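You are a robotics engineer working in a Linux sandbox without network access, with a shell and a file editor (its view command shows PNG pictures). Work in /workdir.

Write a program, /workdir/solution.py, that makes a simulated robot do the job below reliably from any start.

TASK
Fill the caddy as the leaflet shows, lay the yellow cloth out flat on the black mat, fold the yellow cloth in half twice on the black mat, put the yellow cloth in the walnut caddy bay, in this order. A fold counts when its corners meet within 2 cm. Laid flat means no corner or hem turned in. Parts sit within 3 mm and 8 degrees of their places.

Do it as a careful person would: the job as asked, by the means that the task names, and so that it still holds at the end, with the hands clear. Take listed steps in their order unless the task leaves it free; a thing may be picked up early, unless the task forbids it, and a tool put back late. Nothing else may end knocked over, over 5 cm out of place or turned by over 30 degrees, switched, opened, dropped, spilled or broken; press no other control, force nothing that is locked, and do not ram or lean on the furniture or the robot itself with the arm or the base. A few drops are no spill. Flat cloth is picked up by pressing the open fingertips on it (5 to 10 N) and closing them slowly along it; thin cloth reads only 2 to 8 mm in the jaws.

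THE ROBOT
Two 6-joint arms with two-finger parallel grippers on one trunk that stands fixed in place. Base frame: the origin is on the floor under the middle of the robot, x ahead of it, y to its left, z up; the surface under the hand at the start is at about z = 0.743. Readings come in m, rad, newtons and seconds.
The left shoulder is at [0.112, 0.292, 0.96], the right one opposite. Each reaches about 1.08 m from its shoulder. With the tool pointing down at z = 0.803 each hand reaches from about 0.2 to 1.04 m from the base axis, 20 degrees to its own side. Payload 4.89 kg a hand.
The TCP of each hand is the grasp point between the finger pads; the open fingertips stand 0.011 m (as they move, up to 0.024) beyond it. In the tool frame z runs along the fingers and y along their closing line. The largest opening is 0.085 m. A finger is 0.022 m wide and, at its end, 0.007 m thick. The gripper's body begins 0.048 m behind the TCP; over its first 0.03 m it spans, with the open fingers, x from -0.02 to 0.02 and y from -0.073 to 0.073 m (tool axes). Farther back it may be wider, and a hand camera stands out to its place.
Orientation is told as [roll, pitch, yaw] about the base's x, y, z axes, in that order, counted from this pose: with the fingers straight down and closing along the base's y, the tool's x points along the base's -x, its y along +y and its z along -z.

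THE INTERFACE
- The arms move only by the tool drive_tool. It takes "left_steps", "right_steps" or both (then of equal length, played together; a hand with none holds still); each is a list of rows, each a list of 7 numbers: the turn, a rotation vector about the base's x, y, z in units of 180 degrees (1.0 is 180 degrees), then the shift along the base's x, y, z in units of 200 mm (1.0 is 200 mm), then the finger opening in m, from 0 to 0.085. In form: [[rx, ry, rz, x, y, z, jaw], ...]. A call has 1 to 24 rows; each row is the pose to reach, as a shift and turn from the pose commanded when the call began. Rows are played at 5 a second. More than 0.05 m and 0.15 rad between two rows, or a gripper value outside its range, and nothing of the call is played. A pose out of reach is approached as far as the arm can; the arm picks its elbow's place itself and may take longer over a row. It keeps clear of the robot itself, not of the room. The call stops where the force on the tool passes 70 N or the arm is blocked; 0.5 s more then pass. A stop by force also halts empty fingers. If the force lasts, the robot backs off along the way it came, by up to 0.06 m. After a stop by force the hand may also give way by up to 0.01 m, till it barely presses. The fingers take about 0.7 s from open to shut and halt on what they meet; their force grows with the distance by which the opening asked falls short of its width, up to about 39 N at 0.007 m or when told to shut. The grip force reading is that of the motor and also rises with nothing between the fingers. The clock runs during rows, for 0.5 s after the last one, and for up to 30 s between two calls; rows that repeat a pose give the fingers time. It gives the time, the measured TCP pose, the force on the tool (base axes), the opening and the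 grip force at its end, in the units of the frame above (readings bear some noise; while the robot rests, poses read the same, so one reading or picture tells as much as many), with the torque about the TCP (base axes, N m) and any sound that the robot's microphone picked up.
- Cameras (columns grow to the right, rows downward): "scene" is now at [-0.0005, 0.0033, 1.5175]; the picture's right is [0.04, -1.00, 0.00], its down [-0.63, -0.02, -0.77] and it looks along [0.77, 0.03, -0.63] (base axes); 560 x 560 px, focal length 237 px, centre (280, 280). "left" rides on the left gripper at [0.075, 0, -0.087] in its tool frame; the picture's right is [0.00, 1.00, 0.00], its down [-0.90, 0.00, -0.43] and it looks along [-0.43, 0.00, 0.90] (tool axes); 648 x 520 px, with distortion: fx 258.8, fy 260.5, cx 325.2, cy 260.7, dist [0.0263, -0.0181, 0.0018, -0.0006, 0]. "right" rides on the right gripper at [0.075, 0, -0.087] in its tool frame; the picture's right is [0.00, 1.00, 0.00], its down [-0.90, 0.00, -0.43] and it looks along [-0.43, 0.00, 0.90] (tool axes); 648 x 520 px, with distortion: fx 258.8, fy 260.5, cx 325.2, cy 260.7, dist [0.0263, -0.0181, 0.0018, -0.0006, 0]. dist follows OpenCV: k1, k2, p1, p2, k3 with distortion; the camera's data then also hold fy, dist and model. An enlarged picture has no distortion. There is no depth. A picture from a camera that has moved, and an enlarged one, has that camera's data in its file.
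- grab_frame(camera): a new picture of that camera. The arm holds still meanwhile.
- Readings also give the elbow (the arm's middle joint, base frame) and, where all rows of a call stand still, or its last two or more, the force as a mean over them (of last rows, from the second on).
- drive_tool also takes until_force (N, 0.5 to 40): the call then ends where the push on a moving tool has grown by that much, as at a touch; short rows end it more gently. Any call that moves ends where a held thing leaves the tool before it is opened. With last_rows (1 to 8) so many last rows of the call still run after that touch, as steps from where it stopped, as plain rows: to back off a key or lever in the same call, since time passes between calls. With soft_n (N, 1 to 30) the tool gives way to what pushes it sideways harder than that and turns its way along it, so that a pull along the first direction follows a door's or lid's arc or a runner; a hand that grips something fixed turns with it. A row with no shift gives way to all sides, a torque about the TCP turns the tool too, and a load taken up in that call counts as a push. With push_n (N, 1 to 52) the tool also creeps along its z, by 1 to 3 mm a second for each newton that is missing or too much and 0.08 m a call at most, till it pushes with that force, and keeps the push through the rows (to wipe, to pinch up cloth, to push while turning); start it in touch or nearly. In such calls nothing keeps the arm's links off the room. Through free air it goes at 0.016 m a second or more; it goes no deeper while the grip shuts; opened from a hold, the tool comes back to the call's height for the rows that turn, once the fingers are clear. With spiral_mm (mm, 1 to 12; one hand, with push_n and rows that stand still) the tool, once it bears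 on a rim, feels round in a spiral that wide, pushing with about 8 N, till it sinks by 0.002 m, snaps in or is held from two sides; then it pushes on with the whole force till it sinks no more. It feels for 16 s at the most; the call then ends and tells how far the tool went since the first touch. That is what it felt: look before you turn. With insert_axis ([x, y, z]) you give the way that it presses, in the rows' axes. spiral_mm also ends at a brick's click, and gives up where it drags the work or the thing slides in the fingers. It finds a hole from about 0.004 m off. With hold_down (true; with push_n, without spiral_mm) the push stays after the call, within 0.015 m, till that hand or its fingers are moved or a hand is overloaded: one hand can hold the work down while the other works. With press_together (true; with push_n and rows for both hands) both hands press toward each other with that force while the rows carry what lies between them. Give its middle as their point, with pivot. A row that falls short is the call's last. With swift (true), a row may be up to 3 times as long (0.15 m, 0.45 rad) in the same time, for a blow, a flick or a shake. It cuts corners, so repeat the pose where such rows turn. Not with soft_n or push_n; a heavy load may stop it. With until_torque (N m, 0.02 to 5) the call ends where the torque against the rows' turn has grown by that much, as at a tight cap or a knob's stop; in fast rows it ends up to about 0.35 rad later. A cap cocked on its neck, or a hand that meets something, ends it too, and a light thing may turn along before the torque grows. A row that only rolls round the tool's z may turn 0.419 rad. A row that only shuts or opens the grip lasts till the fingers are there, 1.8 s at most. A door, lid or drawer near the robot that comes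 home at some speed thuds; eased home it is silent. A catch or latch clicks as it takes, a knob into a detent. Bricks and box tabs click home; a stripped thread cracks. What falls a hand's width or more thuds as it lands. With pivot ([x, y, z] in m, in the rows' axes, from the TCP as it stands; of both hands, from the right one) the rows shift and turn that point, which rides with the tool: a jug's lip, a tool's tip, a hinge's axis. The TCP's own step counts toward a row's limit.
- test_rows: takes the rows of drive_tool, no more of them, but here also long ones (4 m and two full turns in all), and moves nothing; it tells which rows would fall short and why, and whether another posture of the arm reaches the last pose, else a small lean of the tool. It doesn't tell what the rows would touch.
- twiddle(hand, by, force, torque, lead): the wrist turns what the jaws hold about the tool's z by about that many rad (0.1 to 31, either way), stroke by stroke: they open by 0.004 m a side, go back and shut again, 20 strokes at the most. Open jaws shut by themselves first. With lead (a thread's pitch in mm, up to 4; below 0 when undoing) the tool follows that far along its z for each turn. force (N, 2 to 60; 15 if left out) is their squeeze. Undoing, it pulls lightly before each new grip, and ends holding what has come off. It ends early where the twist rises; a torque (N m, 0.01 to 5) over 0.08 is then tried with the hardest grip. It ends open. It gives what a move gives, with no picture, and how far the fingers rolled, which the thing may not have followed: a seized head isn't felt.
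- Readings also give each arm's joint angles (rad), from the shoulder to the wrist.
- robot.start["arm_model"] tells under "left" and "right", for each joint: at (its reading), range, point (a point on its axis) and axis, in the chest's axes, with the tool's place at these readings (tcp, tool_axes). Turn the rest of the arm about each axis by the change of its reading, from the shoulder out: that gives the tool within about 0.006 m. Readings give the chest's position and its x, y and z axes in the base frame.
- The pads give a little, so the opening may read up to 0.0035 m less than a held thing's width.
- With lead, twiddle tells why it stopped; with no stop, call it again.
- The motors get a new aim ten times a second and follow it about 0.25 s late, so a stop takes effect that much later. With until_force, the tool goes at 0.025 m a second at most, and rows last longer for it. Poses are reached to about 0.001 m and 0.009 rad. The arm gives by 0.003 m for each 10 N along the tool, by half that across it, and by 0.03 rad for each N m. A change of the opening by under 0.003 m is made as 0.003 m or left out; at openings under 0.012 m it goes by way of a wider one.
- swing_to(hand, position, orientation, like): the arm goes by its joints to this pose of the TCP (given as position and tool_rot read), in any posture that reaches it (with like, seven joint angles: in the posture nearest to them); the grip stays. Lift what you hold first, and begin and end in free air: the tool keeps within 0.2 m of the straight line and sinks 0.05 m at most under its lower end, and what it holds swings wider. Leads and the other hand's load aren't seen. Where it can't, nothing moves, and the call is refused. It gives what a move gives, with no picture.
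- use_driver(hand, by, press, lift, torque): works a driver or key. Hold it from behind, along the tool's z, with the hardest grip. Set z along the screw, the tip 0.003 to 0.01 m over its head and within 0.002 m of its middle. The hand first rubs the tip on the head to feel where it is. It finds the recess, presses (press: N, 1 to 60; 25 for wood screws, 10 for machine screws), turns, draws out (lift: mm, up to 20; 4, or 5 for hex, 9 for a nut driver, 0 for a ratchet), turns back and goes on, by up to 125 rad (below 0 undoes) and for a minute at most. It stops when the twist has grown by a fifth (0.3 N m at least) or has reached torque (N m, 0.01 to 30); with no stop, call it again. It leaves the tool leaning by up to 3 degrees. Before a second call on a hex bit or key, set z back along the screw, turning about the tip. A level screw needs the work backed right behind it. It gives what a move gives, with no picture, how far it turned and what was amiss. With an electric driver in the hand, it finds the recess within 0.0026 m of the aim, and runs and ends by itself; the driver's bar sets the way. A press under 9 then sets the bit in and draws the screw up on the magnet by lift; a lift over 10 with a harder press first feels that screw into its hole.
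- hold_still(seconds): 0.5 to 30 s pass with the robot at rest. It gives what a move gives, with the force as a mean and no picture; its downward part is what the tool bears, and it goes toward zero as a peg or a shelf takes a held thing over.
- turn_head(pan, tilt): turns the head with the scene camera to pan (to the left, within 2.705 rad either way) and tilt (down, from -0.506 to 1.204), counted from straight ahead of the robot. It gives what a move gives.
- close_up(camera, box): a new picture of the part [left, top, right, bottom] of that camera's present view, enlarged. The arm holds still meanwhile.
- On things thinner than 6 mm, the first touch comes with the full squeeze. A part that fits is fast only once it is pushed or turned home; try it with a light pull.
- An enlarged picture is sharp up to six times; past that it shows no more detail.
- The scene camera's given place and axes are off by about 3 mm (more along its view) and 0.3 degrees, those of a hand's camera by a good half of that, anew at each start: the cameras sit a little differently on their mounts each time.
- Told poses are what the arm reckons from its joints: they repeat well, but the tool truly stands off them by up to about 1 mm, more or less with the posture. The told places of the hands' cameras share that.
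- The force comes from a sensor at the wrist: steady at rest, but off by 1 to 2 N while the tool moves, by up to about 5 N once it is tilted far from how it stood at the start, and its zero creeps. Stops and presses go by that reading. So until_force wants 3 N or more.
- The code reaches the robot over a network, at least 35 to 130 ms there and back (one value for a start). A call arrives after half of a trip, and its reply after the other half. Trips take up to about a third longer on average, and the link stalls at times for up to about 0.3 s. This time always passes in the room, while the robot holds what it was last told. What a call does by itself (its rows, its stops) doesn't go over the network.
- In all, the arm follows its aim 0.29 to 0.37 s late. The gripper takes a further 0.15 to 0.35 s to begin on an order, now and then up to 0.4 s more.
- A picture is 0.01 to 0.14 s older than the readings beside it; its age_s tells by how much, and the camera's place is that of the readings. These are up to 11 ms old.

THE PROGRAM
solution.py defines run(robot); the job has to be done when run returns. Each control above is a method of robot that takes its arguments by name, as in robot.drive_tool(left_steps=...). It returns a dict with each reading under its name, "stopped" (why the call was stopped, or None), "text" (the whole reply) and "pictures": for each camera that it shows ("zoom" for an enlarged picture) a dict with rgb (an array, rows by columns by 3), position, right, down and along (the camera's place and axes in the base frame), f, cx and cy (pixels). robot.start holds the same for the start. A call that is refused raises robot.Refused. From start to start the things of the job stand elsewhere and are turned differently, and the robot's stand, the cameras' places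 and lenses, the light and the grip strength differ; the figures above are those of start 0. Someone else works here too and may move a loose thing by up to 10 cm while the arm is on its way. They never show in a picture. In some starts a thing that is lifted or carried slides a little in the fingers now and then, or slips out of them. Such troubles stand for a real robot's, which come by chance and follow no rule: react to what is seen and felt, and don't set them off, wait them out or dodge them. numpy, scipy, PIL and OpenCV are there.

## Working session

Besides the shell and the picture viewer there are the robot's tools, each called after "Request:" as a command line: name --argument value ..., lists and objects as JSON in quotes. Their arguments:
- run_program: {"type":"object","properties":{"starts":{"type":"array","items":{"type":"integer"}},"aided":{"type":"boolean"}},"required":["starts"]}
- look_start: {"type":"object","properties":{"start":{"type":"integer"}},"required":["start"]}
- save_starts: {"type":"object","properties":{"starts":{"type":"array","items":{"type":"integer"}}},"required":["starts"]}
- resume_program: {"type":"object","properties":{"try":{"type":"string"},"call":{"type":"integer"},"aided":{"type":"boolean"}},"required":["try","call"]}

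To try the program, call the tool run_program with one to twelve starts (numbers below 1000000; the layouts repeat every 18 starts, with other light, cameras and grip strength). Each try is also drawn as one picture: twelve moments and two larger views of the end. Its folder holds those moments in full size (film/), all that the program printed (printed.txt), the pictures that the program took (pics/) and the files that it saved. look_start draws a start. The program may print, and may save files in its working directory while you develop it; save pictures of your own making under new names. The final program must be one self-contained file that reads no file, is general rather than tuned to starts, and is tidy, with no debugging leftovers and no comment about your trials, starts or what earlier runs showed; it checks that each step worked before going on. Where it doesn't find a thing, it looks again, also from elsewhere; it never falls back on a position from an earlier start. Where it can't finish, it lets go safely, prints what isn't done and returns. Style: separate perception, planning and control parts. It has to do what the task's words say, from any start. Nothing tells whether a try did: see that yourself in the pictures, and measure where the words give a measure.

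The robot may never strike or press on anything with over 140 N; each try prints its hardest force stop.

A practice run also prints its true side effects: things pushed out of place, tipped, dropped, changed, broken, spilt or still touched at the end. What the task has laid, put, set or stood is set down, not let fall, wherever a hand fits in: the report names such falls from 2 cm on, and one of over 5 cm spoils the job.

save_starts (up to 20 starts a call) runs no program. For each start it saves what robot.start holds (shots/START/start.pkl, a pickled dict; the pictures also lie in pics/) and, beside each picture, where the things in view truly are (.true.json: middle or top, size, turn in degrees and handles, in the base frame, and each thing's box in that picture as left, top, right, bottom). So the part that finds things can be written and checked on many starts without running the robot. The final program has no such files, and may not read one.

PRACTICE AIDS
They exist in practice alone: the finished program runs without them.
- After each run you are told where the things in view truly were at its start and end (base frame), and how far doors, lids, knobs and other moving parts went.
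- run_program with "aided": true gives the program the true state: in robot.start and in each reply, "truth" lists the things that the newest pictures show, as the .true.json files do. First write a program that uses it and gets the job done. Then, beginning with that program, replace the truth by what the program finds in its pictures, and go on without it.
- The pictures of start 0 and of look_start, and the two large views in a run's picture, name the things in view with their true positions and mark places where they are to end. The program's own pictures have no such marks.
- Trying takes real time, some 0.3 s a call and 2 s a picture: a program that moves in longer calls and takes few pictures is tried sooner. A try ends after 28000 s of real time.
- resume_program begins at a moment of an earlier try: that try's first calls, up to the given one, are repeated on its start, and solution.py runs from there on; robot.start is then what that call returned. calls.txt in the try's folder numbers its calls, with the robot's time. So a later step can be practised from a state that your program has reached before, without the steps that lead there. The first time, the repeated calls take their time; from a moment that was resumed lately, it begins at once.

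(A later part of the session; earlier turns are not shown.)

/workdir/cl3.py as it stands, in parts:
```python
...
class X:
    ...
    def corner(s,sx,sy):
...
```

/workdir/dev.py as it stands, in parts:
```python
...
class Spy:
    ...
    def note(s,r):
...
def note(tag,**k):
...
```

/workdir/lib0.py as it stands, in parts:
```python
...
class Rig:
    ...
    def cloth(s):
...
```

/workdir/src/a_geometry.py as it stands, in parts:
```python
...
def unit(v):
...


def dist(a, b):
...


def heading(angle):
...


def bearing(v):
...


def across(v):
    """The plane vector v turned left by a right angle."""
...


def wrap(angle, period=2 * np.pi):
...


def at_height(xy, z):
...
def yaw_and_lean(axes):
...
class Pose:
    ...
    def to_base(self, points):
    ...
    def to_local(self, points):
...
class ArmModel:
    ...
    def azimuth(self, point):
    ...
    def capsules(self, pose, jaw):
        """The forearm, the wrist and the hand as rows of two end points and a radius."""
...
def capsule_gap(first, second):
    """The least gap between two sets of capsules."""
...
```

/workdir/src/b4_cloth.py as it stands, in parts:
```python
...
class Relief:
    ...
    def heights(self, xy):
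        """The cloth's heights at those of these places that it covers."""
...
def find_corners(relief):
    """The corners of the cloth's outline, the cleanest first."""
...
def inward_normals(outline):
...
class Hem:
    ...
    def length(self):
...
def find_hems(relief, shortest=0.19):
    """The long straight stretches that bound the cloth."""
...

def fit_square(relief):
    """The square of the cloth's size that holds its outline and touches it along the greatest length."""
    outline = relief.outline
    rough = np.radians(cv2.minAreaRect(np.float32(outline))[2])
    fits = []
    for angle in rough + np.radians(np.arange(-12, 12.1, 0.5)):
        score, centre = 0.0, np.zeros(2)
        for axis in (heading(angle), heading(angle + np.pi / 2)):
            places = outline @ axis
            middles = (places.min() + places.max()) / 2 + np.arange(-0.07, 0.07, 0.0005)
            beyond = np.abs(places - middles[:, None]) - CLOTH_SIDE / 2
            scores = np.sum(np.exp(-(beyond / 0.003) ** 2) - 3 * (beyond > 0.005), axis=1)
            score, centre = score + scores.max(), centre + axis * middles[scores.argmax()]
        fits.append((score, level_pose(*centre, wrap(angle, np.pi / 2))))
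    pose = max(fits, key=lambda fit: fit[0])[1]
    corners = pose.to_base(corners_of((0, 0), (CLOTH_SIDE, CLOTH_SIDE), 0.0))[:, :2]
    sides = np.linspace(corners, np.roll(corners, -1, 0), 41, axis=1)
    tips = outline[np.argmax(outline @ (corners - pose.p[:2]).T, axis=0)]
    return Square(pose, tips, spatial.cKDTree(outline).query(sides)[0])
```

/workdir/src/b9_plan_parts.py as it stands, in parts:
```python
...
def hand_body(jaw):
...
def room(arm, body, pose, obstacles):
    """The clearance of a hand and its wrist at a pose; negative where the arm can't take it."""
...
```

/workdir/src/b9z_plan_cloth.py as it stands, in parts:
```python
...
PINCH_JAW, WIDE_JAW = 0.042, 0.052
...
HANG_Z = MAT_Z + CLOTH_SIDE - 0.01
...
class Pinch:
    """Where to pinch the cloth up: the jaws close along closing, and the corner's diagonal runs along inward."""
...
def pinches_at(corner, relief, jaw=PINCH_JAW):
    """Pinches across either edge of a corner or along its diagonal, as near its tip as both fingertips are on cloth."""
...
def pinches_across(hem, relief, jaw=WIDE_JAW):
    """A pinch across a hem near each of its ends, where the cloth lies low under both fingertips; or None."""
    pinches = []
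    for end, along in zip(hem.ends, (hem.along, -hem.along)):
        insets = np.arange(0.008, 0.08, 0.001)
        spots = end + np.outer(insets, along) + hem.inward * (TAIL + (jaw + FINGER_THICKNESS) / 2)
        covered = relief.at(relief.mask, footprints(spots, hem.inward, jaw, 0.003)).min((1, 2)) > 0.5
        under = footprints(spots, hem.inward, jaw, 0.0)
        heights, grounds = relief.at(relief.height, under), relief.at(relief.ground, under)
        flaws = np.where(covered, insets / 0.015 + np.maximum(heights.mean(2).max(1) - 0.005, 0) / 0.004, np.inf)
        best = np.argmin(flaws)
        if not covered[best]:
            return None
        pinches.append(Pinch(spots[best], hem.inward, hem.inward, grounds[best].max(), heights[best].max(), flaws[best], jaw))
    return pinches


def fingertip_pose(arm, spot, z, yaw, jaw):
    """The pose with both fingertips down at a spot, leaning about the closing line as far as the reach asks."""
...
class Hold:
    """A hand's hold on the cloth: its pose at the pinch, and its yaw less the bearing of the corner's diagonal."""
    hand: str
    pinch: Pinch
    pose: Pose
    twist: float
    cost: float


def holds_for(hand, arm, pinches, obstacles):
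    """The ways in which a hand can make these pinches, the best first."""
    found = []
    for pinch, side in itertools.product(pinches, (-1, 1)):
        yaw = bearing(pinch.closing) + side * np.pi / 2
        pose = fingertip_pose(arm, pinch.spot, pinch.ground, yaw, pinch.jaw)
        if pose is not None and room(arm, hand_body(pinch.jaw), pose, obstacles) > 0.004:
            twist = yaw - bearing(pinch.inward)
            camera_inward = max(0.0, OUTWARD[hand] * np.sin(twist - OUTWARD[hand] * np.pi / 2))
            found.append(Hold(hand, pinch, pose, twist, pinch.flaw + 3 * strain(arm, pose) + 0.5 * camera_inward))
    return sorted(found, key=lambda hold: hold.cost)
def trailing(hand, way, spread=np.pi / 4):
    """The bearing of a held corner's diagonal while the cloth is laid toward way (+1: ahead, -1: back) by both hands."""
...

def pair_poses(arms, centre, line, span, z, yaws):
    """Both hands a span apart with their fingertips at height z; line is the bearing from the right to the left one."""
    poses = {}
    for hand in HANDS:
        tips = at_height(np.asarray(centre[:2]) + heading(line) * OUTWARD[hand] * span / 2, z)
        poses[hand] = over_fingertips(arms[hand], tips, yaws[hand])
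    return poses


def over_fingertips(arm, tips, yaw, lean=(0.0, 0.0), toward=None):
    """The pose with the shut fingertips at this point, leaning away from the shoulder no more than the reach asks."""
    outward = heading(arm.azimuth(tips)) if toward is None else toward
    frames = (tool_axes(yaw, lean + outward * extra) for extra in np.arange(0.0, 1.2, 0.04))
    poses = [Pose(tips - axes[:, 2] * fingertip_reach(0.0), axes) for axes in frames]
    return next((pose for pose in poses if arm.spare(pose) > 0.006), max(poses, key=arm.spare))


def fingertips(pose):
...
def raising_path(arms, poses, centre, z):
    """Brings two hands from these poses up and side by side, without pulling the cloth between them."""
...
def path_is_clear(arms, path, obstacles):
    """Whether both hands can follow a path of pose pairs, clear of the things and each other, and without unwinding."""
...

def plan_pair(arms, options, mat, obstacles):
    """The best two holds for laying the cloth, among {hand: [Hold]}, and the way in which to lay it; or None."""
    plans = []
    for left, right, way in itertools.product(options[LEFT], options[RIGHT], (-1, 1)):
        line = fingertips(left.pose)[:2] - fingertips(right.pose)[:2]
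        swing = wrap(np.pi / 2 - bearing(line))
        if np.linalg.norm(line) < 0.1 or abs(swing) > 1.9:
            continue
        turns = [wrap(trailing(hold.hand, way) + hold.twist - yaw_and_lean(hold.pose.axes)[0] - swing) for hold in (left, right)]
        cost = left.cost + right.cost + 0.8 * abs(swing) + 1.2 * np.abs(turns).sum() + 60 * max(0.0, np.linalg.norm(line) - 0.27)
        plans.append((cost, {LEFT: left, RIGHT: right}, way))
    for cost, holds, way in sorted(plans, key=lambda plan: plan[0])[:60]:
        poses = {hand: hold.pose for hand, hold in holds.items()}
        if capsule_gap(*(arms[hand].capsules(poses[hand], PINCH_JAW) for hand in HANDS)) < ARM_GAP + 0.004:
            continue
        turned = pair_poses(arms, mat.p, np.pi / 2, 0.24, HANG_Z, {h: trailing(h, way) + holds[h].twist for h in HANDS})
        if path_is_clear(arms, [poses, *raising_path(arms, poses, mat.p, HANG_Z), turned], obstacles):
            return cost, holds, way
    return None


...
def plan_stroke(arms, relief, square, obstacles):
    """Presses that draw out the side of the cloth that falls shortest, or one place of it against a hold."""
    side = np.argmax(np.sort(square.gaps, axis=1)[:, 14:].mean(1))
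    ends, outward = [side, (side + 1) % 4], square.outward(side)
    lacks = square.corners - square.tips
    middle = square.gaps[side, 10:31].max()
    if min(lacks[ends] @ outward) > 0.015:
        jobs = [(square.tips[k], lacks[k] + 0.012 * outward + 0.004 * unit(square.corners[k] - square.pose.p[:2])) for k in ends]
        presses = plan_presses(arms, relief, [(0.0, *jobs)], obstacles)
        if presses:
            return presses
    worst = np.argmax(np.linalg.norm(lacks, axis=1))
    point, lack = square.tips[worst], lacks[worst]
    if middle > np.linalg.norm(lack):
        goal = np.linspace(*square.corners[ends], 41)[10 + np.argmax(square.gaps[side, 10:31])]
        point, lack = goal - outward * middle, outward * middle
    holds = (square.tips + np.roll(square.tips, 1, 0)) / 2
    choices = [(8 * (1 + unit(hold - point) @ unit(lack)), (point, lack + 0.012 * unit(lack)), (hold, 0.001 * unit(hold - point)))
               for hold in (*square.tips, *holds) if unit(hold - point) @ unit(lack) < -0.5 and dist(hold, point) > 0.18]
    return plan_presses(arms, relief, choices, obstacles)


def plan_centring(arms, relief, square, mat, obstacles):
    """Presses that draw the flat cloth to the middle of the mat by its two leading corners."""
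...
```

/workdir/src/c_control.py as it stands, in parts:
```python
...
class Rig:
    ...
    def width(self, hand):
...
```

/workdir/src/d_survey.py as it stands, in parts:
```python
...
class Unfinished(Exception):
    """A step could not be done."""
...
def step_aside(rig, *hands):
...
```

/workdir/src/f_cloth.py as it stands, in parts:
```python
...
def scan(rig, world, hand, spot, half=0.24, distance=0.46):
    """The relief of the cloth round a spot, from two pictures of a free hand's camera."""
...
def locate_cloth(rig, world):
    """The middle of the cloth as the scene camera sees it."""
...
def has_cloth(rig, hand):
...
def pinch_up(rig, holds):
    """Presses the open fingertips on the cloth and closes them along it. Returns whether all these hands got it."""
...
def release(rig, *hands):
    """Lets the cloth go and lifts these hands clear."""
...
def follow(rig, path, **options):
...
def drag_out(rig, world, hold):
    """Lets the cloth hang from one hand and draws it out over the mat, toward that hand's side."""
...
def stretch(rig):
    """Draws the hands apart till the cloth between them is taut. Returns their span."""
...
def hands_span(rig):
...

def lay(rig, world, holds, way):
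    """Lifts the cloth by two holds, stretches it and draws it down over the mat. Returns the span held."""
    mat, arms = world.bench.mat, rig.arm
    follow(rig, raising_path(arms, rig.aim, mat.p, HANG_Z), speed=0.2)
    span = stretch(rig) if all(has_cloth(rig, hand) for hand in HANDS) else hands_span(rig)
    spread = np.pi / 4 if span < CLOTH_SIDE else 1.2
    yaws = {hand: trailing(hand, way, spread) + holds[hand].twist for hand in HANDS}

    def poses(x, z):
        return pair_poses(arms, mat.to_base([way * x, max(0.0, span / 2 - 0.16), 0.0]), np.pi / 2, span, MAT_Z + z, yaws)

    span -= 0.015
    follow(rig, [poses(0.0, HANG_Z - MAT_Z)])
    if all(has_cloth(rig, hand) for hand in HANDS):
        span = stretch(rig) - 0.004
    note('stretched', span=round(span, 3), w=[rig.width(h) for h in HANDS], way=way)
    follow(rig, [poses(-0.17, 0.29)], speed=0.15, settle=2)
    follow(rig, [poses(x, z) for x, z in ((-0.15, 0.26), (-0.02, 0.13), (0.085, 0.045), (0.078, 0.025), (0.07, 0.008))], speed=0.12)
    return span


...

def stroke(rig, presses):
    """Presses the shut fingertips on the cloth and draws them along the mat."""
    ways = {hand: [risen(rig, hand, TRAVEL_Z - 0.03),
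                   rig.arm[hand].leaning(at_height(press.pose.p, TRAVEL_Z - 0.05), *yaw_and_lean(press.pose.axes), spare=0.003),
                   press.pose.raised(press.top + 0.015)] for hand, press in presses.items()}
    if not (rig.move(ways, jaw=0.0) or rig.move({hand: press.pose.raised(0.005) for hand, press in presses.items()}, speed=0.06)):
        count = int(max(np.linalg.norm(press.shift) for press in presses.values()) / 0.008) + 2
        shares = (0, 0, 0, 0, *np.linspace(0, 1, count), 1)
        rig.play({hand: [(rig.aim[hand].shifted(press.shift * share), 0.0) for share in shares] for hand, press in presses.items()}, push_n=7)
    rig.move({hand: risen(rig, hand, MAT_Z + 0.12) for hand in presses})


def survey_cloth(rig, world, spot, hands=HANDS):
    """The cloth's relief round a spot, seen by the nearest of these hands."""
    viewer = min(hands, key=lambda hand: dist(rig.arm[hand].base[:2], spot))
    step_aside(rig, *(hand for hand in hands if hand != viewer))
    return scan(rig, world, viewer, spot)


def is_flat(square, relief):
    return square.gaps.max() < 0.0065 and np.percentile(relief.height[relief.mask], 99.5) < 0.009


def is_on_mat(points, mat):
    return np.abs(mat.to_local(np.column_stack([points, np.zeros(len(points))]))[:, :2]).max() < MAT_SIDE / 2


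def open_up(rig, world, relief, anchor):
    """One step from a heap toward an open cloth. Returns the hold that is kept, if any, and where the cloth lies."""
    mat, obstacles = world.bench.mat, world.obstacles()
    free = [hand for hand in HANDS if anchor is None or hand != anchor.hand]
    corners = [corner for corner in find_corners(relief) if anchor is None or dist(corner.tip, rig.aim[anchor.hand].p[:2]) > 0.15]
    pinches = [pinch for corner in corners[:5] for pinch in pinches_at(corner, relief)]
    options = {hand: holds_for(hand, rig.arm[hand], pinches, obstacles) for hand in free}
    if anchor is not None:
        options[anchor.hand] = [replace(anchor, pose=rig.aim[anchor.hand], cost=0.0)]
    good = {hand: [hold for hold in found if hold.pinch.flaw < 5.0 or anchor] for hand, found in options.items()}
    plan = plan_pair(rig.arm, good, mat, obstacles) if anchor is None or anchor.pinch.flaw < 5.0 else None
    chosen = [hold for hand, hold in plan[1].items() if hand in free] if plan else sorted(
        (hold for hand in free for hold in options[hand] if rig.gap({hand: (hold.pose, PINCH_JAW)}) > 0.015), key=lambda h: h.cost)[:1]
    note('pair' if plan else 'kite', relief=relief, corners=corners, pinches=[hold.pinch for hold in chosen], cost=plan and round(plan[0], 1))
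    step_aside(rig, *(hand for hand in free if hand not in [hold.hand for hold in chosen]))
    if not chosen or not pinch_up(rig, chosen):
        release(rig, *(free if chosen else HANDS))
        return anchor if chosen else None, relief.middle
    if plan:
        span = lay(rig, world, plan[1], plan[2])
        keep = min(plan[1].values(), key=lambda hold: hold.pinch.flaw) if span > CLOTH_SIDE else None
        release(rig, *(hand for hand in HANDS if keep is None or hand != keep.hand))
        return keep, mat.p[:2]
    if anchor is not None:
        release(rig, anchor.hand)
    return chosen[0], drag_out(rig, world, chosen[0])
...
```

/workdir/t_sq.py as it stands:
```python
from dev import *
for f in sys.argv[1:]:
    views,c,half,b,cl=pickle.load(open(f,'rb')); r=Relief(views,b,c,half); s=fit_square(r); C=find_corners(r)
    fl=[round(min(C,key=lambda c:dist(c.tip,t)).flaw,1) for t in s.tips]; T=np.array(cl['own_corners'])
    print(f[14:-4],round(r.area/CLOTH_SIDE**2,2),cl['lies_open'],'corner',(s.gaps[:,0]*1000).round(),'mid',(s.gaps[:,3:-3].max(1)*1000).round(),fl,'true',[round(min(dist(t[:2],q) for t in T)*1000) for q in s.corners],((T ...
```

```bash
cd /workdir; cat src/b9_plan_parts.py src/e_parts.py
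```

```text
# =============================================================================
# Planning: clearances, routes and grasps
# =============================================================================

class Body:
    """Convex pieces that move as one."""

    def __init__(self, pieces):
        self.pieces = pieces
        self.corners = np.concatenate(pieces)
        self.faces = [np.unique(spatial.ConvexHull(piece).equations.round(6), axis=0) for piece in pieces]

    def gap(self, pose, points, limit=0.03):
        """How near the nearest of these points is to the body at this pose, up to a limit."""
        corners = pose.to_base(self.corners)
        near = np.all((points > corners.min(0) - limit) & (points < corners.max(0) + limit), axis=1)
        local = pose.to_local(points[near])
        for piece, faces in zip(self.pieces, self.faces):
            close = local[np.all((local > piece.min(0) - limit) & (local < piece.max(0) + limit), axis=1)]
            if len(close):
                limit = min(limit, float((close @ faces[:, :3].T + faces[:, 3]).max(1).min()))
                if limit <= 0:
                    break
        return limit

    def lowest(self, pose):
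        return float(pose.to_base(self.corners)[:, 2].min())


@functools.lru_cache(maxsize=None)
def hand_body(jaw):
    return Body(hand_pieces(jaw))


def loaded_hand_body(jaw, kind, held):
    """The hand with a thing of this kind at the pose held in the tool frame."""
    return Body(hand_pieces(jaw) + [held.to_base(np.concatenate(pieces_of(kind)))])


def furniture_points(bench):
    """Points on the caddy and the leaflet."""
    top = Grid.around((0, 0), max(CADDY_SIZE) / 2, 0.005).points(CADDY_Z).reshape(-1, 3)
    top = top[np.all(np.abs(top[:, :2]) <= np.array(CADDY_SIZE) / 2, axis=1)
              & np.any(np.abs(top[:, :2] - BAY_CENTRE) >= np.array(BAY_SIZE) / 2, axis=1)]
    rims = [rim(centre, size, CADDY_Z, 0.004, 0)[0] for centre, size in (((0, 0), CADDY_SIZE), (BAY_CENTRE, BAY_SIZE))]
    depth, width, height = np.array(LEAFLET_SIZE) + (0.02, 0.024, 0.005)
    sheet = [rim((0, 0), (0.03 + (depth - 0.03) * (1 - share), width), TABLE_Z + height * share, 0.009, 0)[0]
             for share in np.linspace(0, 1, 30)]
    return np.vstack([bench.caddy.to_base(np.vstack([top, *rims])), bench.leaflet.to_base(np.vstack(sheet))])


class World:
    """What is known of the table: the fixed things, the loose ones, the parts set in, and points on all else."""

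    def __init__(self, bench):
        self.bench = bench
        self.loose, self.seated, self.empty_holes = [], [], list(HOLES)
        self.leftover = np.zeros((0, 3))

    def seat(self, part, hole):
        self.loose = [thing for thing in self.loose if thing is not part]
        self.seated.append(part)
        self.empty_holes.remove(hole)

    def move_caddy(self, pose):
        for part in self.seated:
            part.pose = pose @ self.bench.caddy.inverse() @ part.pose
        self.bench.caddy = pose

    def obstacles(self, but=None):
        things = [thing.points() for thing in self.loose + self.seated if thing is not but]
        return np.vstack([furniture_points(self.bench), self.leftover, *things])


def room(arm, body, pose, obstacles):
    """The clearance of a hand and its wrist at a pose; negative where the arm can't take it."""
    spare, *joints = arm.posture(pose)
    if spare <= 0.002:
        return -1.0
    high = obstacles[obstacles[:, 2] > min(joint[2] for joint in joints) - 0.1]
    wrist = min((np.linalg.norm(high - joint, axis=1).min(initial=1.0) for joint in joints)) - 0.07
    return min(body.gap(pose, obstacles), wrist, *(joint[2] - MAT_Z - 0.07 for joint in joints))


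def route(arm, body, start, goal, obstacles, bench, lift=0.0):
    """Poses that lead up, across and down to above the goal, as low as is clear; None where there are none."""
    lobby = bench.mat.to_base([-0.06, 0.0, 0.0])
    detours = [[], [Pose(np.array([min(start.p[0], lobby[0]), start.p[1], 0.0]), start.axes)],
               [Pose(np.array([min(goal.p[0], lobby[0]), goal.p[1], 0.0]), goal.axes)]]
    detours.append(detours[1] + detours[2])
    for floor, detour in itertools.product(MAT_Z + np.array([0.025, 0.05, 0.075, 0.11, 0.16]), detours):
        stops = [pose.raised(max(floor - body.lowest(pose), extra)) for pose, extra in ((start, lift), (goal, 0.0))]
        stops[1:1] = [pose.raised(floor - body.lowest(pose)) for pose in detour]
        steps = (pose for a, b in zip(stops, stops[1:])
                 for pose in [a] + arm.between(a, b, 1 + int(dist(a.p, b.p) / 0.02 + dist(arm.angles(a), arm.angles(b)) / 0.2)))
        if all(room(arm, body, pose, obstacles) > 0.012 and body.lowest(pose) > MAT_Z + 0.012 for pose in steps):
            return stops
    return None


@dataclass
class Grasp:
    """A way to hold a part: the tool's pose in the part's frame, the width held, and the part's turn as the jaws shut."""
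    tool: Pose
    width: float
    skew: float = 0.0

    def on(self, pose):
        return pose @ level_pose(0, 0, self.skew) @ self.tool


def grasps_of(thing, ground):
    """All grasps of a part with the jaws closing level, and the fingertips above the ground."""
    kind = thing.kind
    size = np.resize(kind.size_at(kind.hold), 2)
    angles = np.radians(np.arange(0, 360, 15 if kind.is_round else 90))
    skews = (0.0,) if kind.is_round or not thing.upright else (0.0, -0.22, 0.22, -0.44, 0.44)
    for angle, skew, pitch in itertools.product(angles, skews, np.radians(np.arange(-70, 71, 7))):
        axes = turn_z(angle) @ turn([0, pitch, 0]) @ FINGERS_DOWN
        width = float(size[int(abs(axes[1, 1]) > 0.7)])
        grasp = Grasp(Pose(kind.hold * UP - axes[:, 2] * (fingertip_reach(width) - kind.bite), axes), width, skew)
        tool = grasp.on(thing.pose)
        if abs(tool.axes[2, 1]) < 0.15 and tool.axes[2, 2] < -0.33:
            tips = tool.to_base([[side * 0.011, 0, fingertip_reach(width)] for side in (-1, 1)])
            rise = max(0.0, ground + 0.002 - tips[:, 2].min())
            yield replace(grasp, tool=grasp.tool.shifted(thing.pose.axes.T @ UP * rise))


def strain(arm, pose):
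    """How awkward a pose is for the arm: by its lean and the turn of the wrist."""
    yaw, *lean = arm.angles(pose)
    twist = abs(yaw - arm.azimuth(pose.p))
    return np.hypot(*lean) + 0.04 * twist + 2 * max(0.0, twist - 2.3)


@dataclass
class Transfer:
    """A plan to take a part with a hand and set it down at a goal, which may be in a hole."""
    hand: str
    part: Thing
    grasp: Grasp
    goal: Pose
    jaw: float
    cost: float
    hole: Hole = None

    @property
    def release_jaw(self):
        return round(self.grasp.width + 0.008, 3)


def plan_transfer(hand, arm, part, goals, world, budget, skew=True):
    """The least awkward way to bring a part to one of these poses, if there is one that costs less than the budget."""
    obstacles = world.obstacles(but=part)
    own = part.points()
    grasps = [(strain(arm, grasp.on(part.pose)) + 1.5 * abs(grasp.skew) + 4 * grasp.width, grasp)
              for grasp in grasps_of(part, own[:, 2].min()) if skew or not grasp.skew]
    best = None
    for cost, grasp in sorted(grasps, key=lambda option: option[0]):
        pick = grasp.on(part.pose)
        cost += np.linalg.norm(yaw_and_lean(goals[0].axes @ grasp.tool.axes)[1])
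        if cost >= budget or not arm.reaches(pick, pick.raised(0.11)):
            continue
        jaw, penalty = approach_opening(arm, grasp, pick, own, obstacles)
        turns = [abs(arm.angles(goal @ grasp.tool)[0] - arm.angles(pick)[0]) for goal in goals] if cost + penalty < budget else []
        for index in np.argsort(turns):
            plan = Transfer(hand, part, grasp, goals[index], jaw, cost + penalty + 0.04 * turns[index])
            place, leaving = plan.goal @ grasp.tool, hand_body(plan.release_jaw)
            plan.cost += strain(arm, place) - np.linalg.norm(yaw_and_lean(place.axes)[1])
            if plan.cost >= budget or not arm.reaches(place.raised(0.07)) or leaving.lowest(place) < MAT_Z + 0.001:
                continue
            at_place = room(arm, leaving, place, obstacles)
            plan.cost += 40 * max(0.0, 0.006 - at_place)
            if at_place > 0.002 and plan.cost < budget and route(
                    arm, loaded_hand_body(grasp.width, part.kind, grasp.tool.inverse()), pick, place, obstacles, world.bench):
                best, budget = plan, plan.cost - 0.02
    return best


def approach_opening(arm, grasp, pick, own, obstacles):
    """The opening with which the hand comes down on a part, and what its nearness to other things costs."""
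    span = np.ptp(pick.to_local(own)[:, 1]) if grasp.skew else grasp.width
    choices = [(MAX_JAW, np.inf)]
    for play, penalty in ((0.008, 0.0), (0.0045, 0.15)):
        jaw = round(min(span + 2 * play, MAX_JAW), 3)
        body = hand_body(jaw)
        clearance = room(arm, body, pick, obstacles)
        if clearance > 0.002 and body.gap(pick, own) > 0.002 and body.lowest(pick) > own[:, 2].min() + 0.001:
            choices.append((jaw, penalty + 80 * max(0.0, 0.012 - clearance)))
    return min(choices, key=lambda choice: choice[1])


def seats(hole, caddy):
    """The poses in which a part sits in its hole."""
    count = 24 if hole.kind.is_round else 4 if hole.size[0] == hole.size[1] else 2
    return [caddy @ level_pose(*hole.centre, 2 * np.pi * n / count, CADDY_Z - HOLE_DEPTH) for n in range(count)]


def staging_spot(world, part):
    """A free place on the mat that both hands reach."""
    others = world.obstacles(but=part)[:, :2]
    spots = [world.bench.mat.to_base([x, y, MAT_Z])
             for x, y in ((-0.03, -0.03), (-0.11, -0.05), (0.03, -0.07), (-0.03, 0.06), (-0.11, 0.06))]
    return max(spots, key=lambda spot: min(0.11, np.linalg.norm(others - spot[:2], axis=1).min()))


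def plan_next_move(arms, part, hole, world):
    """Straight into its hole if the right hand can do that; else onto the mat, upright if that can be done in one go."""
    spot = staging_spot(world, part)
    places = [level_pose(*spot[:2], yaw, MAT_Z) for yaw in np.radians(np.arange(0, 360, 30))]
    resting = part.pose.shifted(-at_height(part.middle, part.points()[:, 2].min()))
    stages = [(places, None, 4.0), ([place @ resting for place in places], None, 4.0)]
    if part.upright:
        stages.insert(0, (seats(hole, world.bench.caddy), hole, 3.0 if dist(part.pose.p, spot) < 0.05 else 0.5))
    for goals, into, budget in stages:
        best = None
        for hand in [RIGHT] if into else sorted(HANDS, key=lambda hand: dist(arms[hand].base, part.middle)):
            best = plan_transfer(hand, arms[hand], part, goals, world, best.cost if best else budget, not into) or best
        if best:
            return replace(best, hole=into)
    return None


# =============================================================================
# The job, second stage: filling the caddy
# =============================================================================

OVERLOOK_Z = 1.07
HOVER = 0.022


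def overlook(rig, hand, spot, yaw):
    """Brings a hand up and over, till its camera looks down on this spot."""
    pose = rig.arm[hand].leaning(at_height(np.asarray(spot[:2]) + 0.04 * heading(yaw), OVERLOOK_Z), yaw)
    rig.move({hand: [risen(rig, hand, OVERLOOK_Z - 0.02), pose]}, jaw=MAX_JAW, speed=0.24, spin=0.72, settle=2)


def survey(rig, world, wanted, hands, offset=0.0):
    """Finds these kinds of parts, the pen holder and whatever else stands on these hands' sides of the table."""
    mat = world.bench.mat
    areas = {hand: mat.to_base(corners_of((0.1, 0.27 * OUTWARD[hand]), (0.7, 0.7), TABLE_Z)) for hand in hands}
    step_aside(rig, *HANDS)
    views = [rig.zoom("scene", area) for area in areas.values()]
    for hand, area in areas.items():
        for x, y, yaw in ((-0.08, 0.44, -1.57), (0.2, 0.44, -1.57), (0.2, 0.28, 1.57), (-0.08, 0.28, 1.57), (0.0, 0.05, 1.57)):
            overlook(rig, hand, mat.to_base([x + offset, (y - offset) * OUTWARD[hand], 0.0]), yaw * OUTWARD[hand])
            views.append(rig.zoom(hand, area))
        step_aside(rig, hand)
    evidences = [Evidence(view, world.bench) for view in views]
    for thing, evidence in itertools.product(world.seated, evidences):
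        evidence.explain(thing)
    corners = np.vstack(list(areas.values()))
    grid = Grid(corners.min(0), corners.max(0), 0.004)
    world.loose = find_things(evidences, world.bench, grid, wanted + [HOLDER])
    world.leftover = leftover_points(evidences, world.bench, grid)
    note('survey', views=views, found=world.loose, bench=world.bench, leftover=world.leftover, seated=world.seated)


def find_parts(rig, world, wanted, first_hands):
    """Surveys the table till all these kinds are found, from other places each time."""
    for hands, offset in ((first_hands, 0.0), (HANDS, 0.05), (HANDS, -0.05)):
        survey(rig, world, wanted, hands, offset)
        if sum(thing.kind is not HOLDER for thing in world.loose) == len(wanted):
            return


def travel(rig, world, hand, body, goal, but=None, **options):
    """Goes clear of everything to above a pose. Returns why it was stopped, or None."""
    way = route(rig.arm[hand], body, rig.aim[hand], goal, world.obstacles(but), world.bench)
    return rig.move({hand: way}, settle=1, **options) if way else "no clear way"


def look_closely(rig, world, hand, part):
    """The part as the hand's camera sees it now; None where it isn't near its place."""
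    view = rig.zoom(hand, part.points(), margin=30)
    for other in world.loose + world.seated:
        if other is not part and other.kind is not HOLDER and dist(other.middle, view.pose.p) < dist(part.middle, view.pose.p):
            view = view.hiding(silhouette(view, other.pose, pieces_of(other.kind), grow=3))
    evidence = Evidence(view, world.bench)
    seen = max((snap(guess, [evidence.view], level_moves(part), reaches=(0.004, 0.002, 0.001, 0.001))
                for guess in (part, refine(part, [evidence], level_moves(part), first=0.003, last=0.001))), key=lambda t: t.share)
    note('close', views=[view], found=[seen], bench=world.bench)
    return seen if seen.share > 0.33 and dist(seen.middle, part.middle) < 0.007 else None


def holds(rig, plan):
    return -0.005 < rig.width(plan.hand) - plan.grasp.width < 0.003


def pick_up(rig, world, plan):
    """Grips the part of a plan. Returns its pose in the tool frame, or None where it isn't held."""
    hand, part, body = plan.hand, plan.part, hand_body(plan.jaw)
    hover = plan.grasp.on(part.pose)
    hover = hover.raised(part.points()[:, 2].max() + 0.025 - body.lowest(hover))
    if travel(rig, world, hand, body, hover, jaw=plan.jaw) or rig.move({hand: hover}, speed=0.12, settle=2):
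        return None
    seen = look_closely(rig, world, hand, part)
    if seen is None:
        return None
    part.pose = seen.pose
    pick = plan.grasp.on(part.pose)
    rig.move({hand: pick.at_z(hover.p[2] - 0.015)}, settle=1)
    if not rig.move({hand: pick}, until_force=5, settle=1):
        rig.trim(hand, pick)
        rig.play({hand: [(pick, jaw) for jaw in (plan.grasp.width + 0.002, plan.grasp.width - 0.004, 0.0, 0.0)]})
        if holds(rig, plan):
            held = rig.pose(hand).inverse() @ part.pose @ level_pose(0, 0, plan.grasp.skew)
            return held.shifted(np.array([0.0, -held.to_base(part.kind.hold * UP)[1], 0.0]))
    let_go(rig, plan, plan.jaw)
    return None


def let_go(rig, plan, jaw):
    """Opens the hand and lifts it clear of the part."""
    hand = plan.hand
    rig.set_jaws([hand], jaw, rows=3)
    rise = plan.part.points()[:, 2].max() + 0.02 - hand_body(jaw).lowest(rig.aim[hand])
    rig.move({hand: rig.aim[hand].raised(max(rise, 0.02))}, speed=0.12)


def set_down(rig, hand, place):
    """Lowers what the hand holds till it rests. Returns how far above the place the hand stopped."""
    if not rig.move({hand: place.raised(0.005)}, until_force=4):
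        rig.move({hand: place.raised(-0.015)}, speed=0.007, until_force=3.5)
    return rig.pose(hand).p[2] - place.p[2]


def insert(rig, hand, seat):
    """Feels what the hand holds into its hole. Returns how far above its seat the hand stopped."""
    def left():
        return rig.pose(hand).p[2] - seat.p[2]

    above = seat.raised(HOLE_DEPTH + 0.004)
    if not rig.move({hand: above}, until_force=4, settle=1):
        rig.trim(hand, above)
        rig.move({hand: seat.raised(-0.005)}, speed=0.008, until_force=4)
    note('touch', rest=(rig.pose(hand).p - seat.p) * 1000)
    if left() > 0.0015:
        rig.play({hand: [(rig.aim[hand], 0.0)] * 10}, push_n=9)
        note('push', rest=(rig.pose(hand).p - seat.p) * 1000)
    if left() > HOLE_DEPTH - 0.004:
        rig.play({hand: [(rig.aim[hand], 0.0)] * 8}, push_n=9, spiral_mm=4, insert_axis=[0, 0, -1])
        note('spiral', rest=(rig.pose(hand).p - seat.p) * 1000, stopped=rig.reading['stopped'])
    return left()


def aim_at_hole(rig, world, plan, view, seen):
    """Finds the caddy afresh in a picture taken over the hole, and moves the plan's goal with it."""
    for thing in world.seated + [seen]:
        view = view.hiding(silhouette(view, thing.pose, pieces_of(thing.kind), grow=8))
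    caddy = refind_caddy(view, world.bench.caddy, [plan.hole] * 2 + world.empty_holes)
    note('caddy', shift=caddy and (caddy.p - world.bench.caddy.p) * 1000)
    if caddy:
        plan.goal = caddy @ world.bench.caddy.inverse() @ plan.goal
        world.move_caddy(caddy)
    return caddy is not None


def bring(rig, world, plan, held):
    """Carries the part to over its goal and checks how it sits in the hand; one that has slid goes onto the mat.

    Returns its pose in the tool frame, or None where it was lost on the way.
    """
    hand, part = plan.hand, plan.part
    for _ in range(4):
        hover = (plan.goal @ held.inverse()).raised(HOVER + (HOLE_DEPTH if plan.hole else 0.0))
        stopped = travel(rig, world, hand, loaded_hand_body(plan.grasp.width, part.kind, held), hover, but=part, speed=0.18)
        if not stopped and rig.aim[hand].p[2] > hover.p[2] + 0.004:
            stopped = rig.move({hand: hover}, until_force=5, settle=1)
        note('carried', rig=rig, hand=hand, held=held, part=part, stopped=stopped)
        if not holds(rig, plan):
            return None
        tool = rig.pose(hand)
        gripped = Thing(part.kind, tool @ held)
        view = rig.zoom(hand, np.vstack([gripped.points(), gripped.pose.p - 0.03 * UP]), margin=45)
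        seen = find_in_hand(part.kind, view, tool, held)
        note('inhand', share=seen.share, d=(seen.middle - gripped.middle) @ tool.axes * 1000, tilt=np.degrees(dist(seen.pose.axes[:, 2], gripped.pose.axes[:, 2])), slid=has_slid(gripped.pose, seen, view.pose.p))
        if has_slid(gripped.pose, seen, view.pose.p):
            held = tool.inverse() @ seen.pose
        elif not stopped and (plan.hole is None or aim_at_hole(rig, world, plan, view, seen)):
            return held.shifted(np.array([0.0, tool.to_local(seen.pose.p)[1] - held.p[1], 0.0]) * (plan.hole is not None))
        restage(world, plan, tool @ held, upright=not stopped)
    return held


def restage(world, plan, pose, upright):
    """Makes a free place on the mat the goal of a part that is now at this pose."""
    axes = turn_between(pose.axes[:, 2], UP) @ pose.axes if upright else pose.axes
    lowest = (skin_of(plan.part.kind, 0.004).points @ axes.T)[:, 2].min()
    plan.goal, plan.hole = Pose(staging_spot(world, plan.part) - lowest * UP, axes), None


def carry_out(rig, world, plan):
    """Takes a part and sets it down. Returns whether it is known where all the parts now are."""
    hand, part = plan.hand, plan.part
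    step_aside(rig, *(other for other in HANDS if other != hand))
    held = pick_up(rig, world, plan)
    if held is None:
        return False
    rig.move({hand: rig.aim[hand].raised(0.024)}, speed=0.04 if part.pose.p[2] > MAT_Z + 0.002 else 0.1)
    held = bring(rig, world, plan, held)
    if held is not None and plan.hole and insert(rig, hand, plan.goal @ held.inverse()) > HOLE_DEPTH - 0.004:
        rig.move({hand: rig.aim[hand].raised(HOVER)}, speed=0.05)
        restage(world, plan, rig.pose(hand) @ held, upright=True)
        held = bring(rig, world, plan, held)
    if held is None:
        rig.move({hand: risen(rig, hand, TRAVEL_Z)}, jaw=plan.release_jaw)
        return False
    if plan.hole is None:
        set_down(rig, hand, plan.goal @ held.inverse())
    part.pose = Pose(at_height((rig.pose(hand) @ held).p, plan.goal.p[2]), plan.goal.axes)
    let_go(rig, plan, plan.release_jaw)
    note('put', rig=rig, hand=hand, part=part, goal=plan.goal)
    if plan.hole:
        world.seat(part, plan.hole)
    return True


def fill_hole(rig, world, hole):
    for _ in range(12):
        plans = [plan_next_move(rig.arm, part, hole, world) for part in world.loose if part.kind is hole.kind]
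        plan = min(filter(None, plans), key=lambda plan: (plan.hole is None, plan.cost), default=None)
        note('plan', name=hole.kind.name, plan=plan and (plan.hand, plan.hole is not None, round(plan.cost, 2), plan.jaw))
        if plan is None or not carry_out(rig, world, plan):
            find_parts(rig, world, [empty.kind for empty in world.empty_holes], HANDS)
            if plan is None and not any(part.kind is hole.kind for part in world.loose):
                raise Unfinished(f"the {hole.kind.name} was not found")
        if hole not in world.empty_holes:
            return
    raise Unfinished(f"the {hole.kind.name} could not be set into its hole")


def fill_caddy(rig, world):
    find_parts(rig, world, [hole.kind for hole in HOLES], [LEFT])
    for hole in HOLES:
        fill_hole(rig, world, hole)
```

```bash
cd /workdir; cp -r src src_bak_1320; python3 - <<'E'
import re
p='src/b4_cloth.py'; s=open(p).read()
s=s.replace('''    @property
    def area(self):
        return float(self.mask.sum()) * self.grid.step ** 2
''','''    @property
    def share(self):
        """The area covered, as a share of the whole cloth's."""
        return float(self.mask.sum()) * (self.grid.step / CLOTH_SIDE) ** 2

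    @property
    def is_cut_off(self):
        return bool(np.any(self.mask & ~ndimage.binary_erosion(self.seen, iterations=3)))
''')
s=s.replace('''def fit_square(relief):
    """The square of the cloth's size that holds its outline and touches it along the greatest length."""
    outline = relief.outline
''','''def fit_square(relief, doubt):
    """The square of the cloth's size that holds its outline and touches it along the greatest length.

    The edge that faces along the plane vector doubt counts for less.
    """
    outline = relief.outline
    weights = 1 - 0.6 * np.maximum(-inward_normals(outline) @ doubt, 0)
''')
s=s.replace("np.sum(np.exp(-(beyond / 0.003) ** 2) - 3 * (beyond > 0.005), axis=1)","np.sum(weights * np.exp(-(beyond / 0.003) ** 2) - 3 * (beyond > 0.005), axis=1)")
s+='''

def is_flat(square, relief):
    return relief.share > 0.99 and square.gaps[:, 0].max() < 0.008 and square.gaps.max() < 0.013


def is_on_mat(points, mat):
    return np.abs(mat.to_local(np.column_stack([points, np.zeros(len(points))]))[:, :2]).max() < MAT_SIDE / 2
'''
open(p,'w').write(s)

p='src/b9z_plan_cloth.py'; s=open(p).read()
s=s.replace('''        pinches.append(Pinch(spots[best], hem.inward, hem.inward, grounds[best].max(), heights[best].max(), flaws[best], jaw))''','''        diagonal = unit(hem.inward + along)
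        pinches.append(Pinch(spots[best], hem.inward, diagonal, grounds[best].max(), heights[best].max(), flaws[best], jaw))''')
s=s.replace('''    pose: Pose
    twist: float
    cost: float


def holds_for''','''    pose: Pose
    twist: float
    cost: float


@dataclass
class Lay:
    """A plan to lay the cloth by two holds, ahead (way +1) or back (-1); slack where it has to be stretched first."""
    holds: dict
    way: int
    slack: bool
    cost: float


def holds_for''')
s=s.replace('''def pair_poses(arms, centre, line, span, z, yaws):
    """Both hands a span apart with their fingertips at height z; line is the bearing from the right to the left one."""
    poses = {}
    for hand in HANDS:
        tips = at_height(np.asarray(centre[:2]) + heading(line) * OUTWARD[hand] * span / 2, z)
        poses[hand] = over_fingertips(arms[hand], tips, yaws[hand])
    return poses
''','''def pair_poses(arms, centre, line, span, z, yaws, lean=0.0):
    """Both hands a span apart with their fingertips at height z; line is the bearing from the right to the left one."""
    ahead = -across(heading(line))
    return {hand: over_fingertips(arms[hand], at_height(np.asarray(centre[:2]) + heading(line) * OUTWARD[hand] * span / 2, z),
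                                  yaws[hand], ahead * lean) for hand in HANDS}
''')
a=s.index('def plan_pair'); b=s.index('@dataclass\nclass Press')
s=s[:a]+'''def first_clear(arms, plans, mat, obstacles):
    """The cheapest of these lays for which both hands have room all the way; or None."""
    for plan in sorted(plans, key=lambda plan: plan.cost)[:60]:
        poses = {hand: hold.pose for hand, hold in plan.holds.items()}
        if capsule_gap(*(arms[hand].capsules(hold.pose, hold.pinch.jaw) for hand, hold in plan.holds.items())) > ARM_GAP + 0.004:
            yaws = {hand: trailing(hand, plan.way) + hold.twist for hand, hold in plan.holds.items()}
            path = [poses, *raising_path(arms, poses, mat.p, HANG_Z), pair_poses(arms, mat.p, np.pi / 2, 0.24, HANG_Z, yaws)]
            if path_is_clear(arms, path, obstacles):
                return plan
    return None


def plan_corner_lay(arms, options, is_open, mat, obstacles):
    """The best lay by two of the holds in {hand: [Hold]}; or None."""
    plans = []
    for left, right, way in itertools.product(options[LEFT], options[RIGHT], (-1, 1)):
        line = fingertips(left.pose)[:2] - fingertips(right.pose)[:2]
        span, swing = np.linalg.norm(line), wrap(np.pi / 2 - bearing(line))
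        if span < 0.1 or abs(swing) > 1.9:
            continue
        turns = [wrap(trailing(hold.hand, way) + hold.twist - yaw_and_lean(hold.pose.axes)[0] - swing) for hold in (left, right)]
        cost = left.cost + right.cost + 0.8 * abs(swing) + 1.2 * np.abs(turns).sum() + 60 * max(0.0, span - 0.27)
        if is_open:
            cost += 30 * max(0.0, 0.22 - span) + 1.5 * sum(abs(hold.pinch.closing @ unit(line)) for hold in (left, right))
        plans.append(Lay({LEFT: left, RIGHT: right}, way, True, cost))
    return first_clear(arms, plans, mat, obstacles)


def plan_hem_lay(arms, relief, doubt, mat, obstacles):
    """The best lay by the ends of a hem, rather not the one that faces along doubt; or None."""
    plans = []
    for hem, way in itertools.product(find_hems(relief), (-1, 1)):
        pinches = pinches_across(hem, relief)
        swing = wrap(bearing([-way, 0.0]) - bearing(hem.inward))
        if pinches is None or abs(swing) > 1.9:
            continue
        holds = {}
        for hand, pinch in zip(HANDS, pinches[::-way]):
            yaw = -OUTWARD[hand] * np.pi / 2 - swing
            pose = fingertip_pose(arms[hand], pinch.spot, pinch.ground, yaw, pinch.jaw)
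            if pose is not None and room(arms[hand], hand_body(pinch.jaw), pose, obstacles) > 0.004:
                cost = pinch.flaw + 2 * np.hypot(*yaw_and_lean(pose.axes)[1])
                holds[hand] = Hold(hand, pinch, pose, yaw - bearing(pinch.inward), cost)
        if len(holds) == 2 and dist(*(pinch.spot for pinch in pinches)) > 0.14:
            cost = sum(hold.cost for hold in holds.values()) + abs(CLOTH_SIDE - hem.length) / 0.01 + 4 * max(0.0, 1 - hem.share)
            cost += abs(swing) + 2 * max(0.0, -hem.inward @ doubt)
            plans.append(Lay(holds, way, hem.length < CLOTH_SIDE - 0.02, cost))
    return first_clear(arms, plans, mat, obstacles)


def plan_opening(arms, relief, anchor, doubt, mat, obstacles):
    """The next step toward an open cloth: a lay, or else None and the single holds that could draw it out.

    anchor is a hold that a hand has already, if any.
    """
    is_open = anchor is None and relief.share > 0.42
    by_hem = plan_hem_lay(arms, relief, doubt, mat, obstacles) if is_open else None
    if by_hem and by_hem.cost < 7.0:
        return by_hem, []
    corners = [corner for corner in find_corners(relief) if anchor is None or dist(corner.tip, anchor.pose.p[:2]) > 0.15]
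    pinches = [pinch for corner in corners[:5] for pinch in pinches_at(corner, relief)]
    singles = {hand: holds_for(hand, arms[hand], pinches, obstacles) for hand in HANDS if anchor is None or hand != anchor.hand}
    options = {hand: [hold for hold in found if hold.pinch.flaw < 5.0 or anchor or is_open] for hand, found in singles.items()}
    if anchor is not None:
        options[anchor.hand] = [anchor] if anchor.pinch.flaw < 5.0 else []
    plan = plan_corner_lay(arms, options, is_open, mat, obstacles) or by_hem
    return plan, sorted(itertools.chain(*singles.values()), key=lambda hold: hold.cost)


'''+s[b:]
s=s.replace("(point, lack + 0.012 * unit(lack))","(point, lack + 0.006 * unit(lack))")
s=s.replace('''def over_fingertips(arm, tips, yaw, lean=(0.0, 0.0), toward=None):''','''def over_fingertips(arm, tips, yaw, lean=(0.0, 0.0)):''').replace("heading(arm.azimuth(tips)) if toward is None else toward","heading(arm.azimuth(tips))")
open(p,'w').write(s)

p='src/f_cloth.py'; s=open(p).read()
a=s.index('def lay(rig'); b=s.index('def stroke')
s=s[:a]+'''def lay(rig, world, plan):
    """Lifts the cloth by two holds, stretches it if it is slack, and draws it down over the mat. Returns the span held."""
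    mat, arms, way = world.bench.mat, rig.arm, plan.way

    def taut():
        return stretch(rig) - 0.004 if plan.slack and all(has_cloth(rig, hand) for hand in HANDS) else hands_span(rig)

    def poses(x, z, lean=0.0):
        centre = mat.to_base([way * x, max(0.0, span / 2 - 0.16), 0.0])
        return pair_poses(arms, centre, np.pi / 2, span, MAT_Z + z, yaws, way * lean)

    follow(rig, raising_path(arms, rig.aim, mat.p, HANG_Z), speed=0.2)
    span = taut()
    yaws = {hand: trailing(hand, way, np.pi / 4 if span < CLOTH_SIDE else 1.2) + plan.holds[hand].twist for hand in HANDS}
    if plan.slack:
        span -= 0.01
        follow(rig, [poses(0.0, HANG_Z - MAT_Z)])
        span = taut()
    note('stretched', span=round(span, 3), w=[rig.width(h) for h in HANDS], way=way)
    follow(rig, [poses(-0.17, 0.27)], speed=0.15, settle=3)
    follow(rig, [poses(-0.15, 0.23), poses(-0.03, 0.115, 0.1), poses(0.085, 0.045, 0.2)], speed=0.12, settle=1)
    follow(rig, [poses(0.079, 0.022, 0.2), poses(0.067, 0.006, 0.1)], speed=0.06, settle=1)
    return span


'''+s[b:]
a=s.index('def survey_cloth')
s=s[:a]+'''def survey_cloth(rig, world, spot, hands=HANDS):
    """The cloth's relief, seen by the nearest of these hands: round a spot, or else wherever the cloth is found."""
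    for _ in range(3):
        viewer = min(hands, key=lambda hand: dist(rig.arm[hand].base[:2], spot))
        step_aside(rig, *(hand for hand in hands if hand != viewer))
        relief = scan(rig, world, viewer, spot)
        if relief.share < 0.03:
            spot = locate_cloth(rig, world)
        elif relief.is_cut_off and dist(relief.middle, spot) > 0.04:
            spot = relief.middle
        else:
            return relief
    raise Unfinished("the cloth could not be seen well")


def open_up(rig, world, relief, anchor, doubt):
    """One step from a heap toward an open cloth.

    Returns the hold that is kept, if any, where the cloth lies, and the way in which its edge last held faces.
    """
    free = [hand for hand in HANDS if anchor is None or hand != anchor.hand]
    anchor = anchor and replace(anchor, pose=rig.aim[anchor.hand], cost=0.0)
    plan, singles = plan_opening(rig.arm, relief, anchor, doubt, world.bench.mat, world.obstacles())
    chosen = [plan.holds[hand] for hand in free] if plan else [
        hold for hold in singles if rig.gap({hold.hand: (hold.pose, PINCH_JAW)}) > 0.015][:1]
    note(('pair' if plan.holds[LEFT].pinch.jaw < 0.05 else 'hem') if plan else 'kite', relief=relief, pinches=[hold.pinch for hold in chosen], cost=plan and round(plan.cost, 1))
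    step_aside(rig, *(hand for hand in free if hand not in [hold.hand for hold in chosen]))
    if not chosen or not pinch_up(rig, chosen):
        release(rig, *(free if chosen else HANDS))
        return anchor if chosen else None, relief.middle, doubt
    if plan:
        span = lay(rig, world, plan)
        keep = min(plan.holds.values(), key=lambda hold: hold.pinch.flaw) if span > CLOTH_SIDE else None
        release(rig, *(hand for hand in HANDS if keep is None or hand != keep.hand))
        return keep, world.bench.mat.p[:2], np.array([plan.way, 0.0])
    if anchor is not None:
        release(rig, anchor.hand)
    return chosen[0], drag_out(rig, world, chosen[0]), np.zeros(2)


def spread_out(rig, world, rounds=50):
    """Lays the cloth out flat on the mat. Returns the square that it covers."""
    mat, obstacles = world.bench.mat, world.obstacles()
    anchor, spot, lack, doubt = None, locate_cloth(rig, world), np.inf, np.zeros(2)
    for _ in range(rounds):
        relief = survey_cloth(rig, world, spot, [hand for hand in HANDS if anchor is None or hand != anchor.hand])
        presses = None
        if anchor is None and relief.share > 0.55:
            square = fit_square(relief, doubt)
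            if is_flat(square, relief) and is_on_mat(square.corners, mat):
                note('flat', relief=relief, gaps=[int(g * 1000) for g in square.gaps.max(1)])
                return square
            if is_flat(square, relief):
                presses = plan_centring(rig.arm, relief, square, mat, obstacles)
            elif square.gaps.mean() < 0.85 * lack and square.gaps[:, 3:-3].max(1).min() < 0.012:
                presses = plan_stroke(rig.arm, relief, square, obstacles)
        if presses:
            note('stroke', relief=relief, gaps=[int(g * 1000) for g in square.gaps.max(1)], presses=presses)
            stroke(rig, presses)
            spot, lack = mat.p[:2], square.gaps.mean()
        else:
            anchor, spot, doubt = open_up(rig, world, relief, anchor, doubt)
            lack = np.inf
    raise Unfinished("the cloth could not be laid flat")
'''
open(p,'w').write(s)
p='dev.py'; s=open(p).read(); s=s.replace("r.area/CLOTH_SIDE**2","r.share"); open(p,'w').write(s)
E
grep -n "\.area" src/*.py cl3.py t_sq.py; cat solution.py; cat src/b2_see.py | grep -n "^def \|^class "; grep -n "^def \|^class " src/b3_parts.py
```

```text
src/b3_parts.py:151:        weights = np.maximum(toward, 0) * (skin.areas * 1e6) / np.linalg.norm(eyes, axis=1, keepdims=True)
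t_sq.py:5:    print(f[14:-4],round(r.area/CLOTH_SIDE**2,2),cl['lies_open'],'corner',(s.gaps[:,0]*1000).round(),'mid',(s.gaps[:,3:-3].max(1)*1000).round(),fl,'true',[round(min(dist(t[:2],q) for t in T)*1000) for q in s.corners],((T[:,2]-MAT_Z)*1000).round().max())
import sys; sys.path.insert(0,'/workdir')
from dev import *
def run(robot):
    g=begin(robot); w=cloth_world(g)
    try: spread_out(g,w,14); print('FLAT')
    except Unfinished as e: print(e)
7:def ramp(value, low, high):
11:def colours(view):
18:def table_colour(view):
24:def grey_gain(rgb):
30:def level_pose(x, y, yaw, z=0.0):
34:def corners_of(centre, size, z):
39:def rim(centre, size, z, spacing, margin=0.002):
55:def picture_normals(view, points, normals):
65:def steepest_step(image, pixels, directions, reach, rising=False):
82:def best_match(grid, layers, yaws):
100:def border_boxes(size, width, weight):
107:def find_mat(view):
119:def find_caddy(view):
133:def find_leaflet(view, mat):
144:def mat_outline(mat, eye):
152:def caddy_outline(holes):
159:def nudge(values):
164:def slid(pose, values):
169:def best_slide(outlines, reach=0.03, step=0.0015):
181:def first_fit(sightings, things):
194:def adjust(sightings, things, cameras, reaches=(0.005, 0.003, 0.0015, 0.0015)):
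239:def refind_caddy(view, caddy, holes):
247:def silhouette(view, pose, pieces, grow=0):
256:def own_hand_mask(view, tool, jaw):
8:class Skin:
17:def skin_of(kind, spacing):
40:def pieces_of(kind):
47:class Thing:
67:def mixture(features, paint):
76:def local_mean(features, mask, radius, default):
85:class Evidence:
121:def largest_patches(mask):
128:def convex_cover(mask):
133:def caddy_block():
137:def leaflet_wedge(margin=0.0):
143:def weigh(kind, places, axes, evidences, spacing):
160:def refine(thing, evidences, moves, first=0.004, last=0.0003):
179:def level_moves(thing):
188:def restings(kind):
201:def ground_z(bench, xy):
212:def occupied_places(evidences, bench, grid):
224:def guesses(kind, places, evidences, keep):
247:def pen_in_holder(holder):
253:def fine_pieces(kind):
260:def contour(thing, view, count=90):
288:def moved(thing, move):
294:def snap(thing, views, moves, reaches=(0.003, 0.0015, 0.001)):
325:def fit(thing, evidences, first=0.004):
331:def find_things(evidences, bench, grid, kinds):
357:def stands_in(thing, holder):
361:def leftover_points(evidences, bench, grid):
378:def find_in_hand(kind, view, tool, held):
394:def has_slid(gripped, seen, eye):
```

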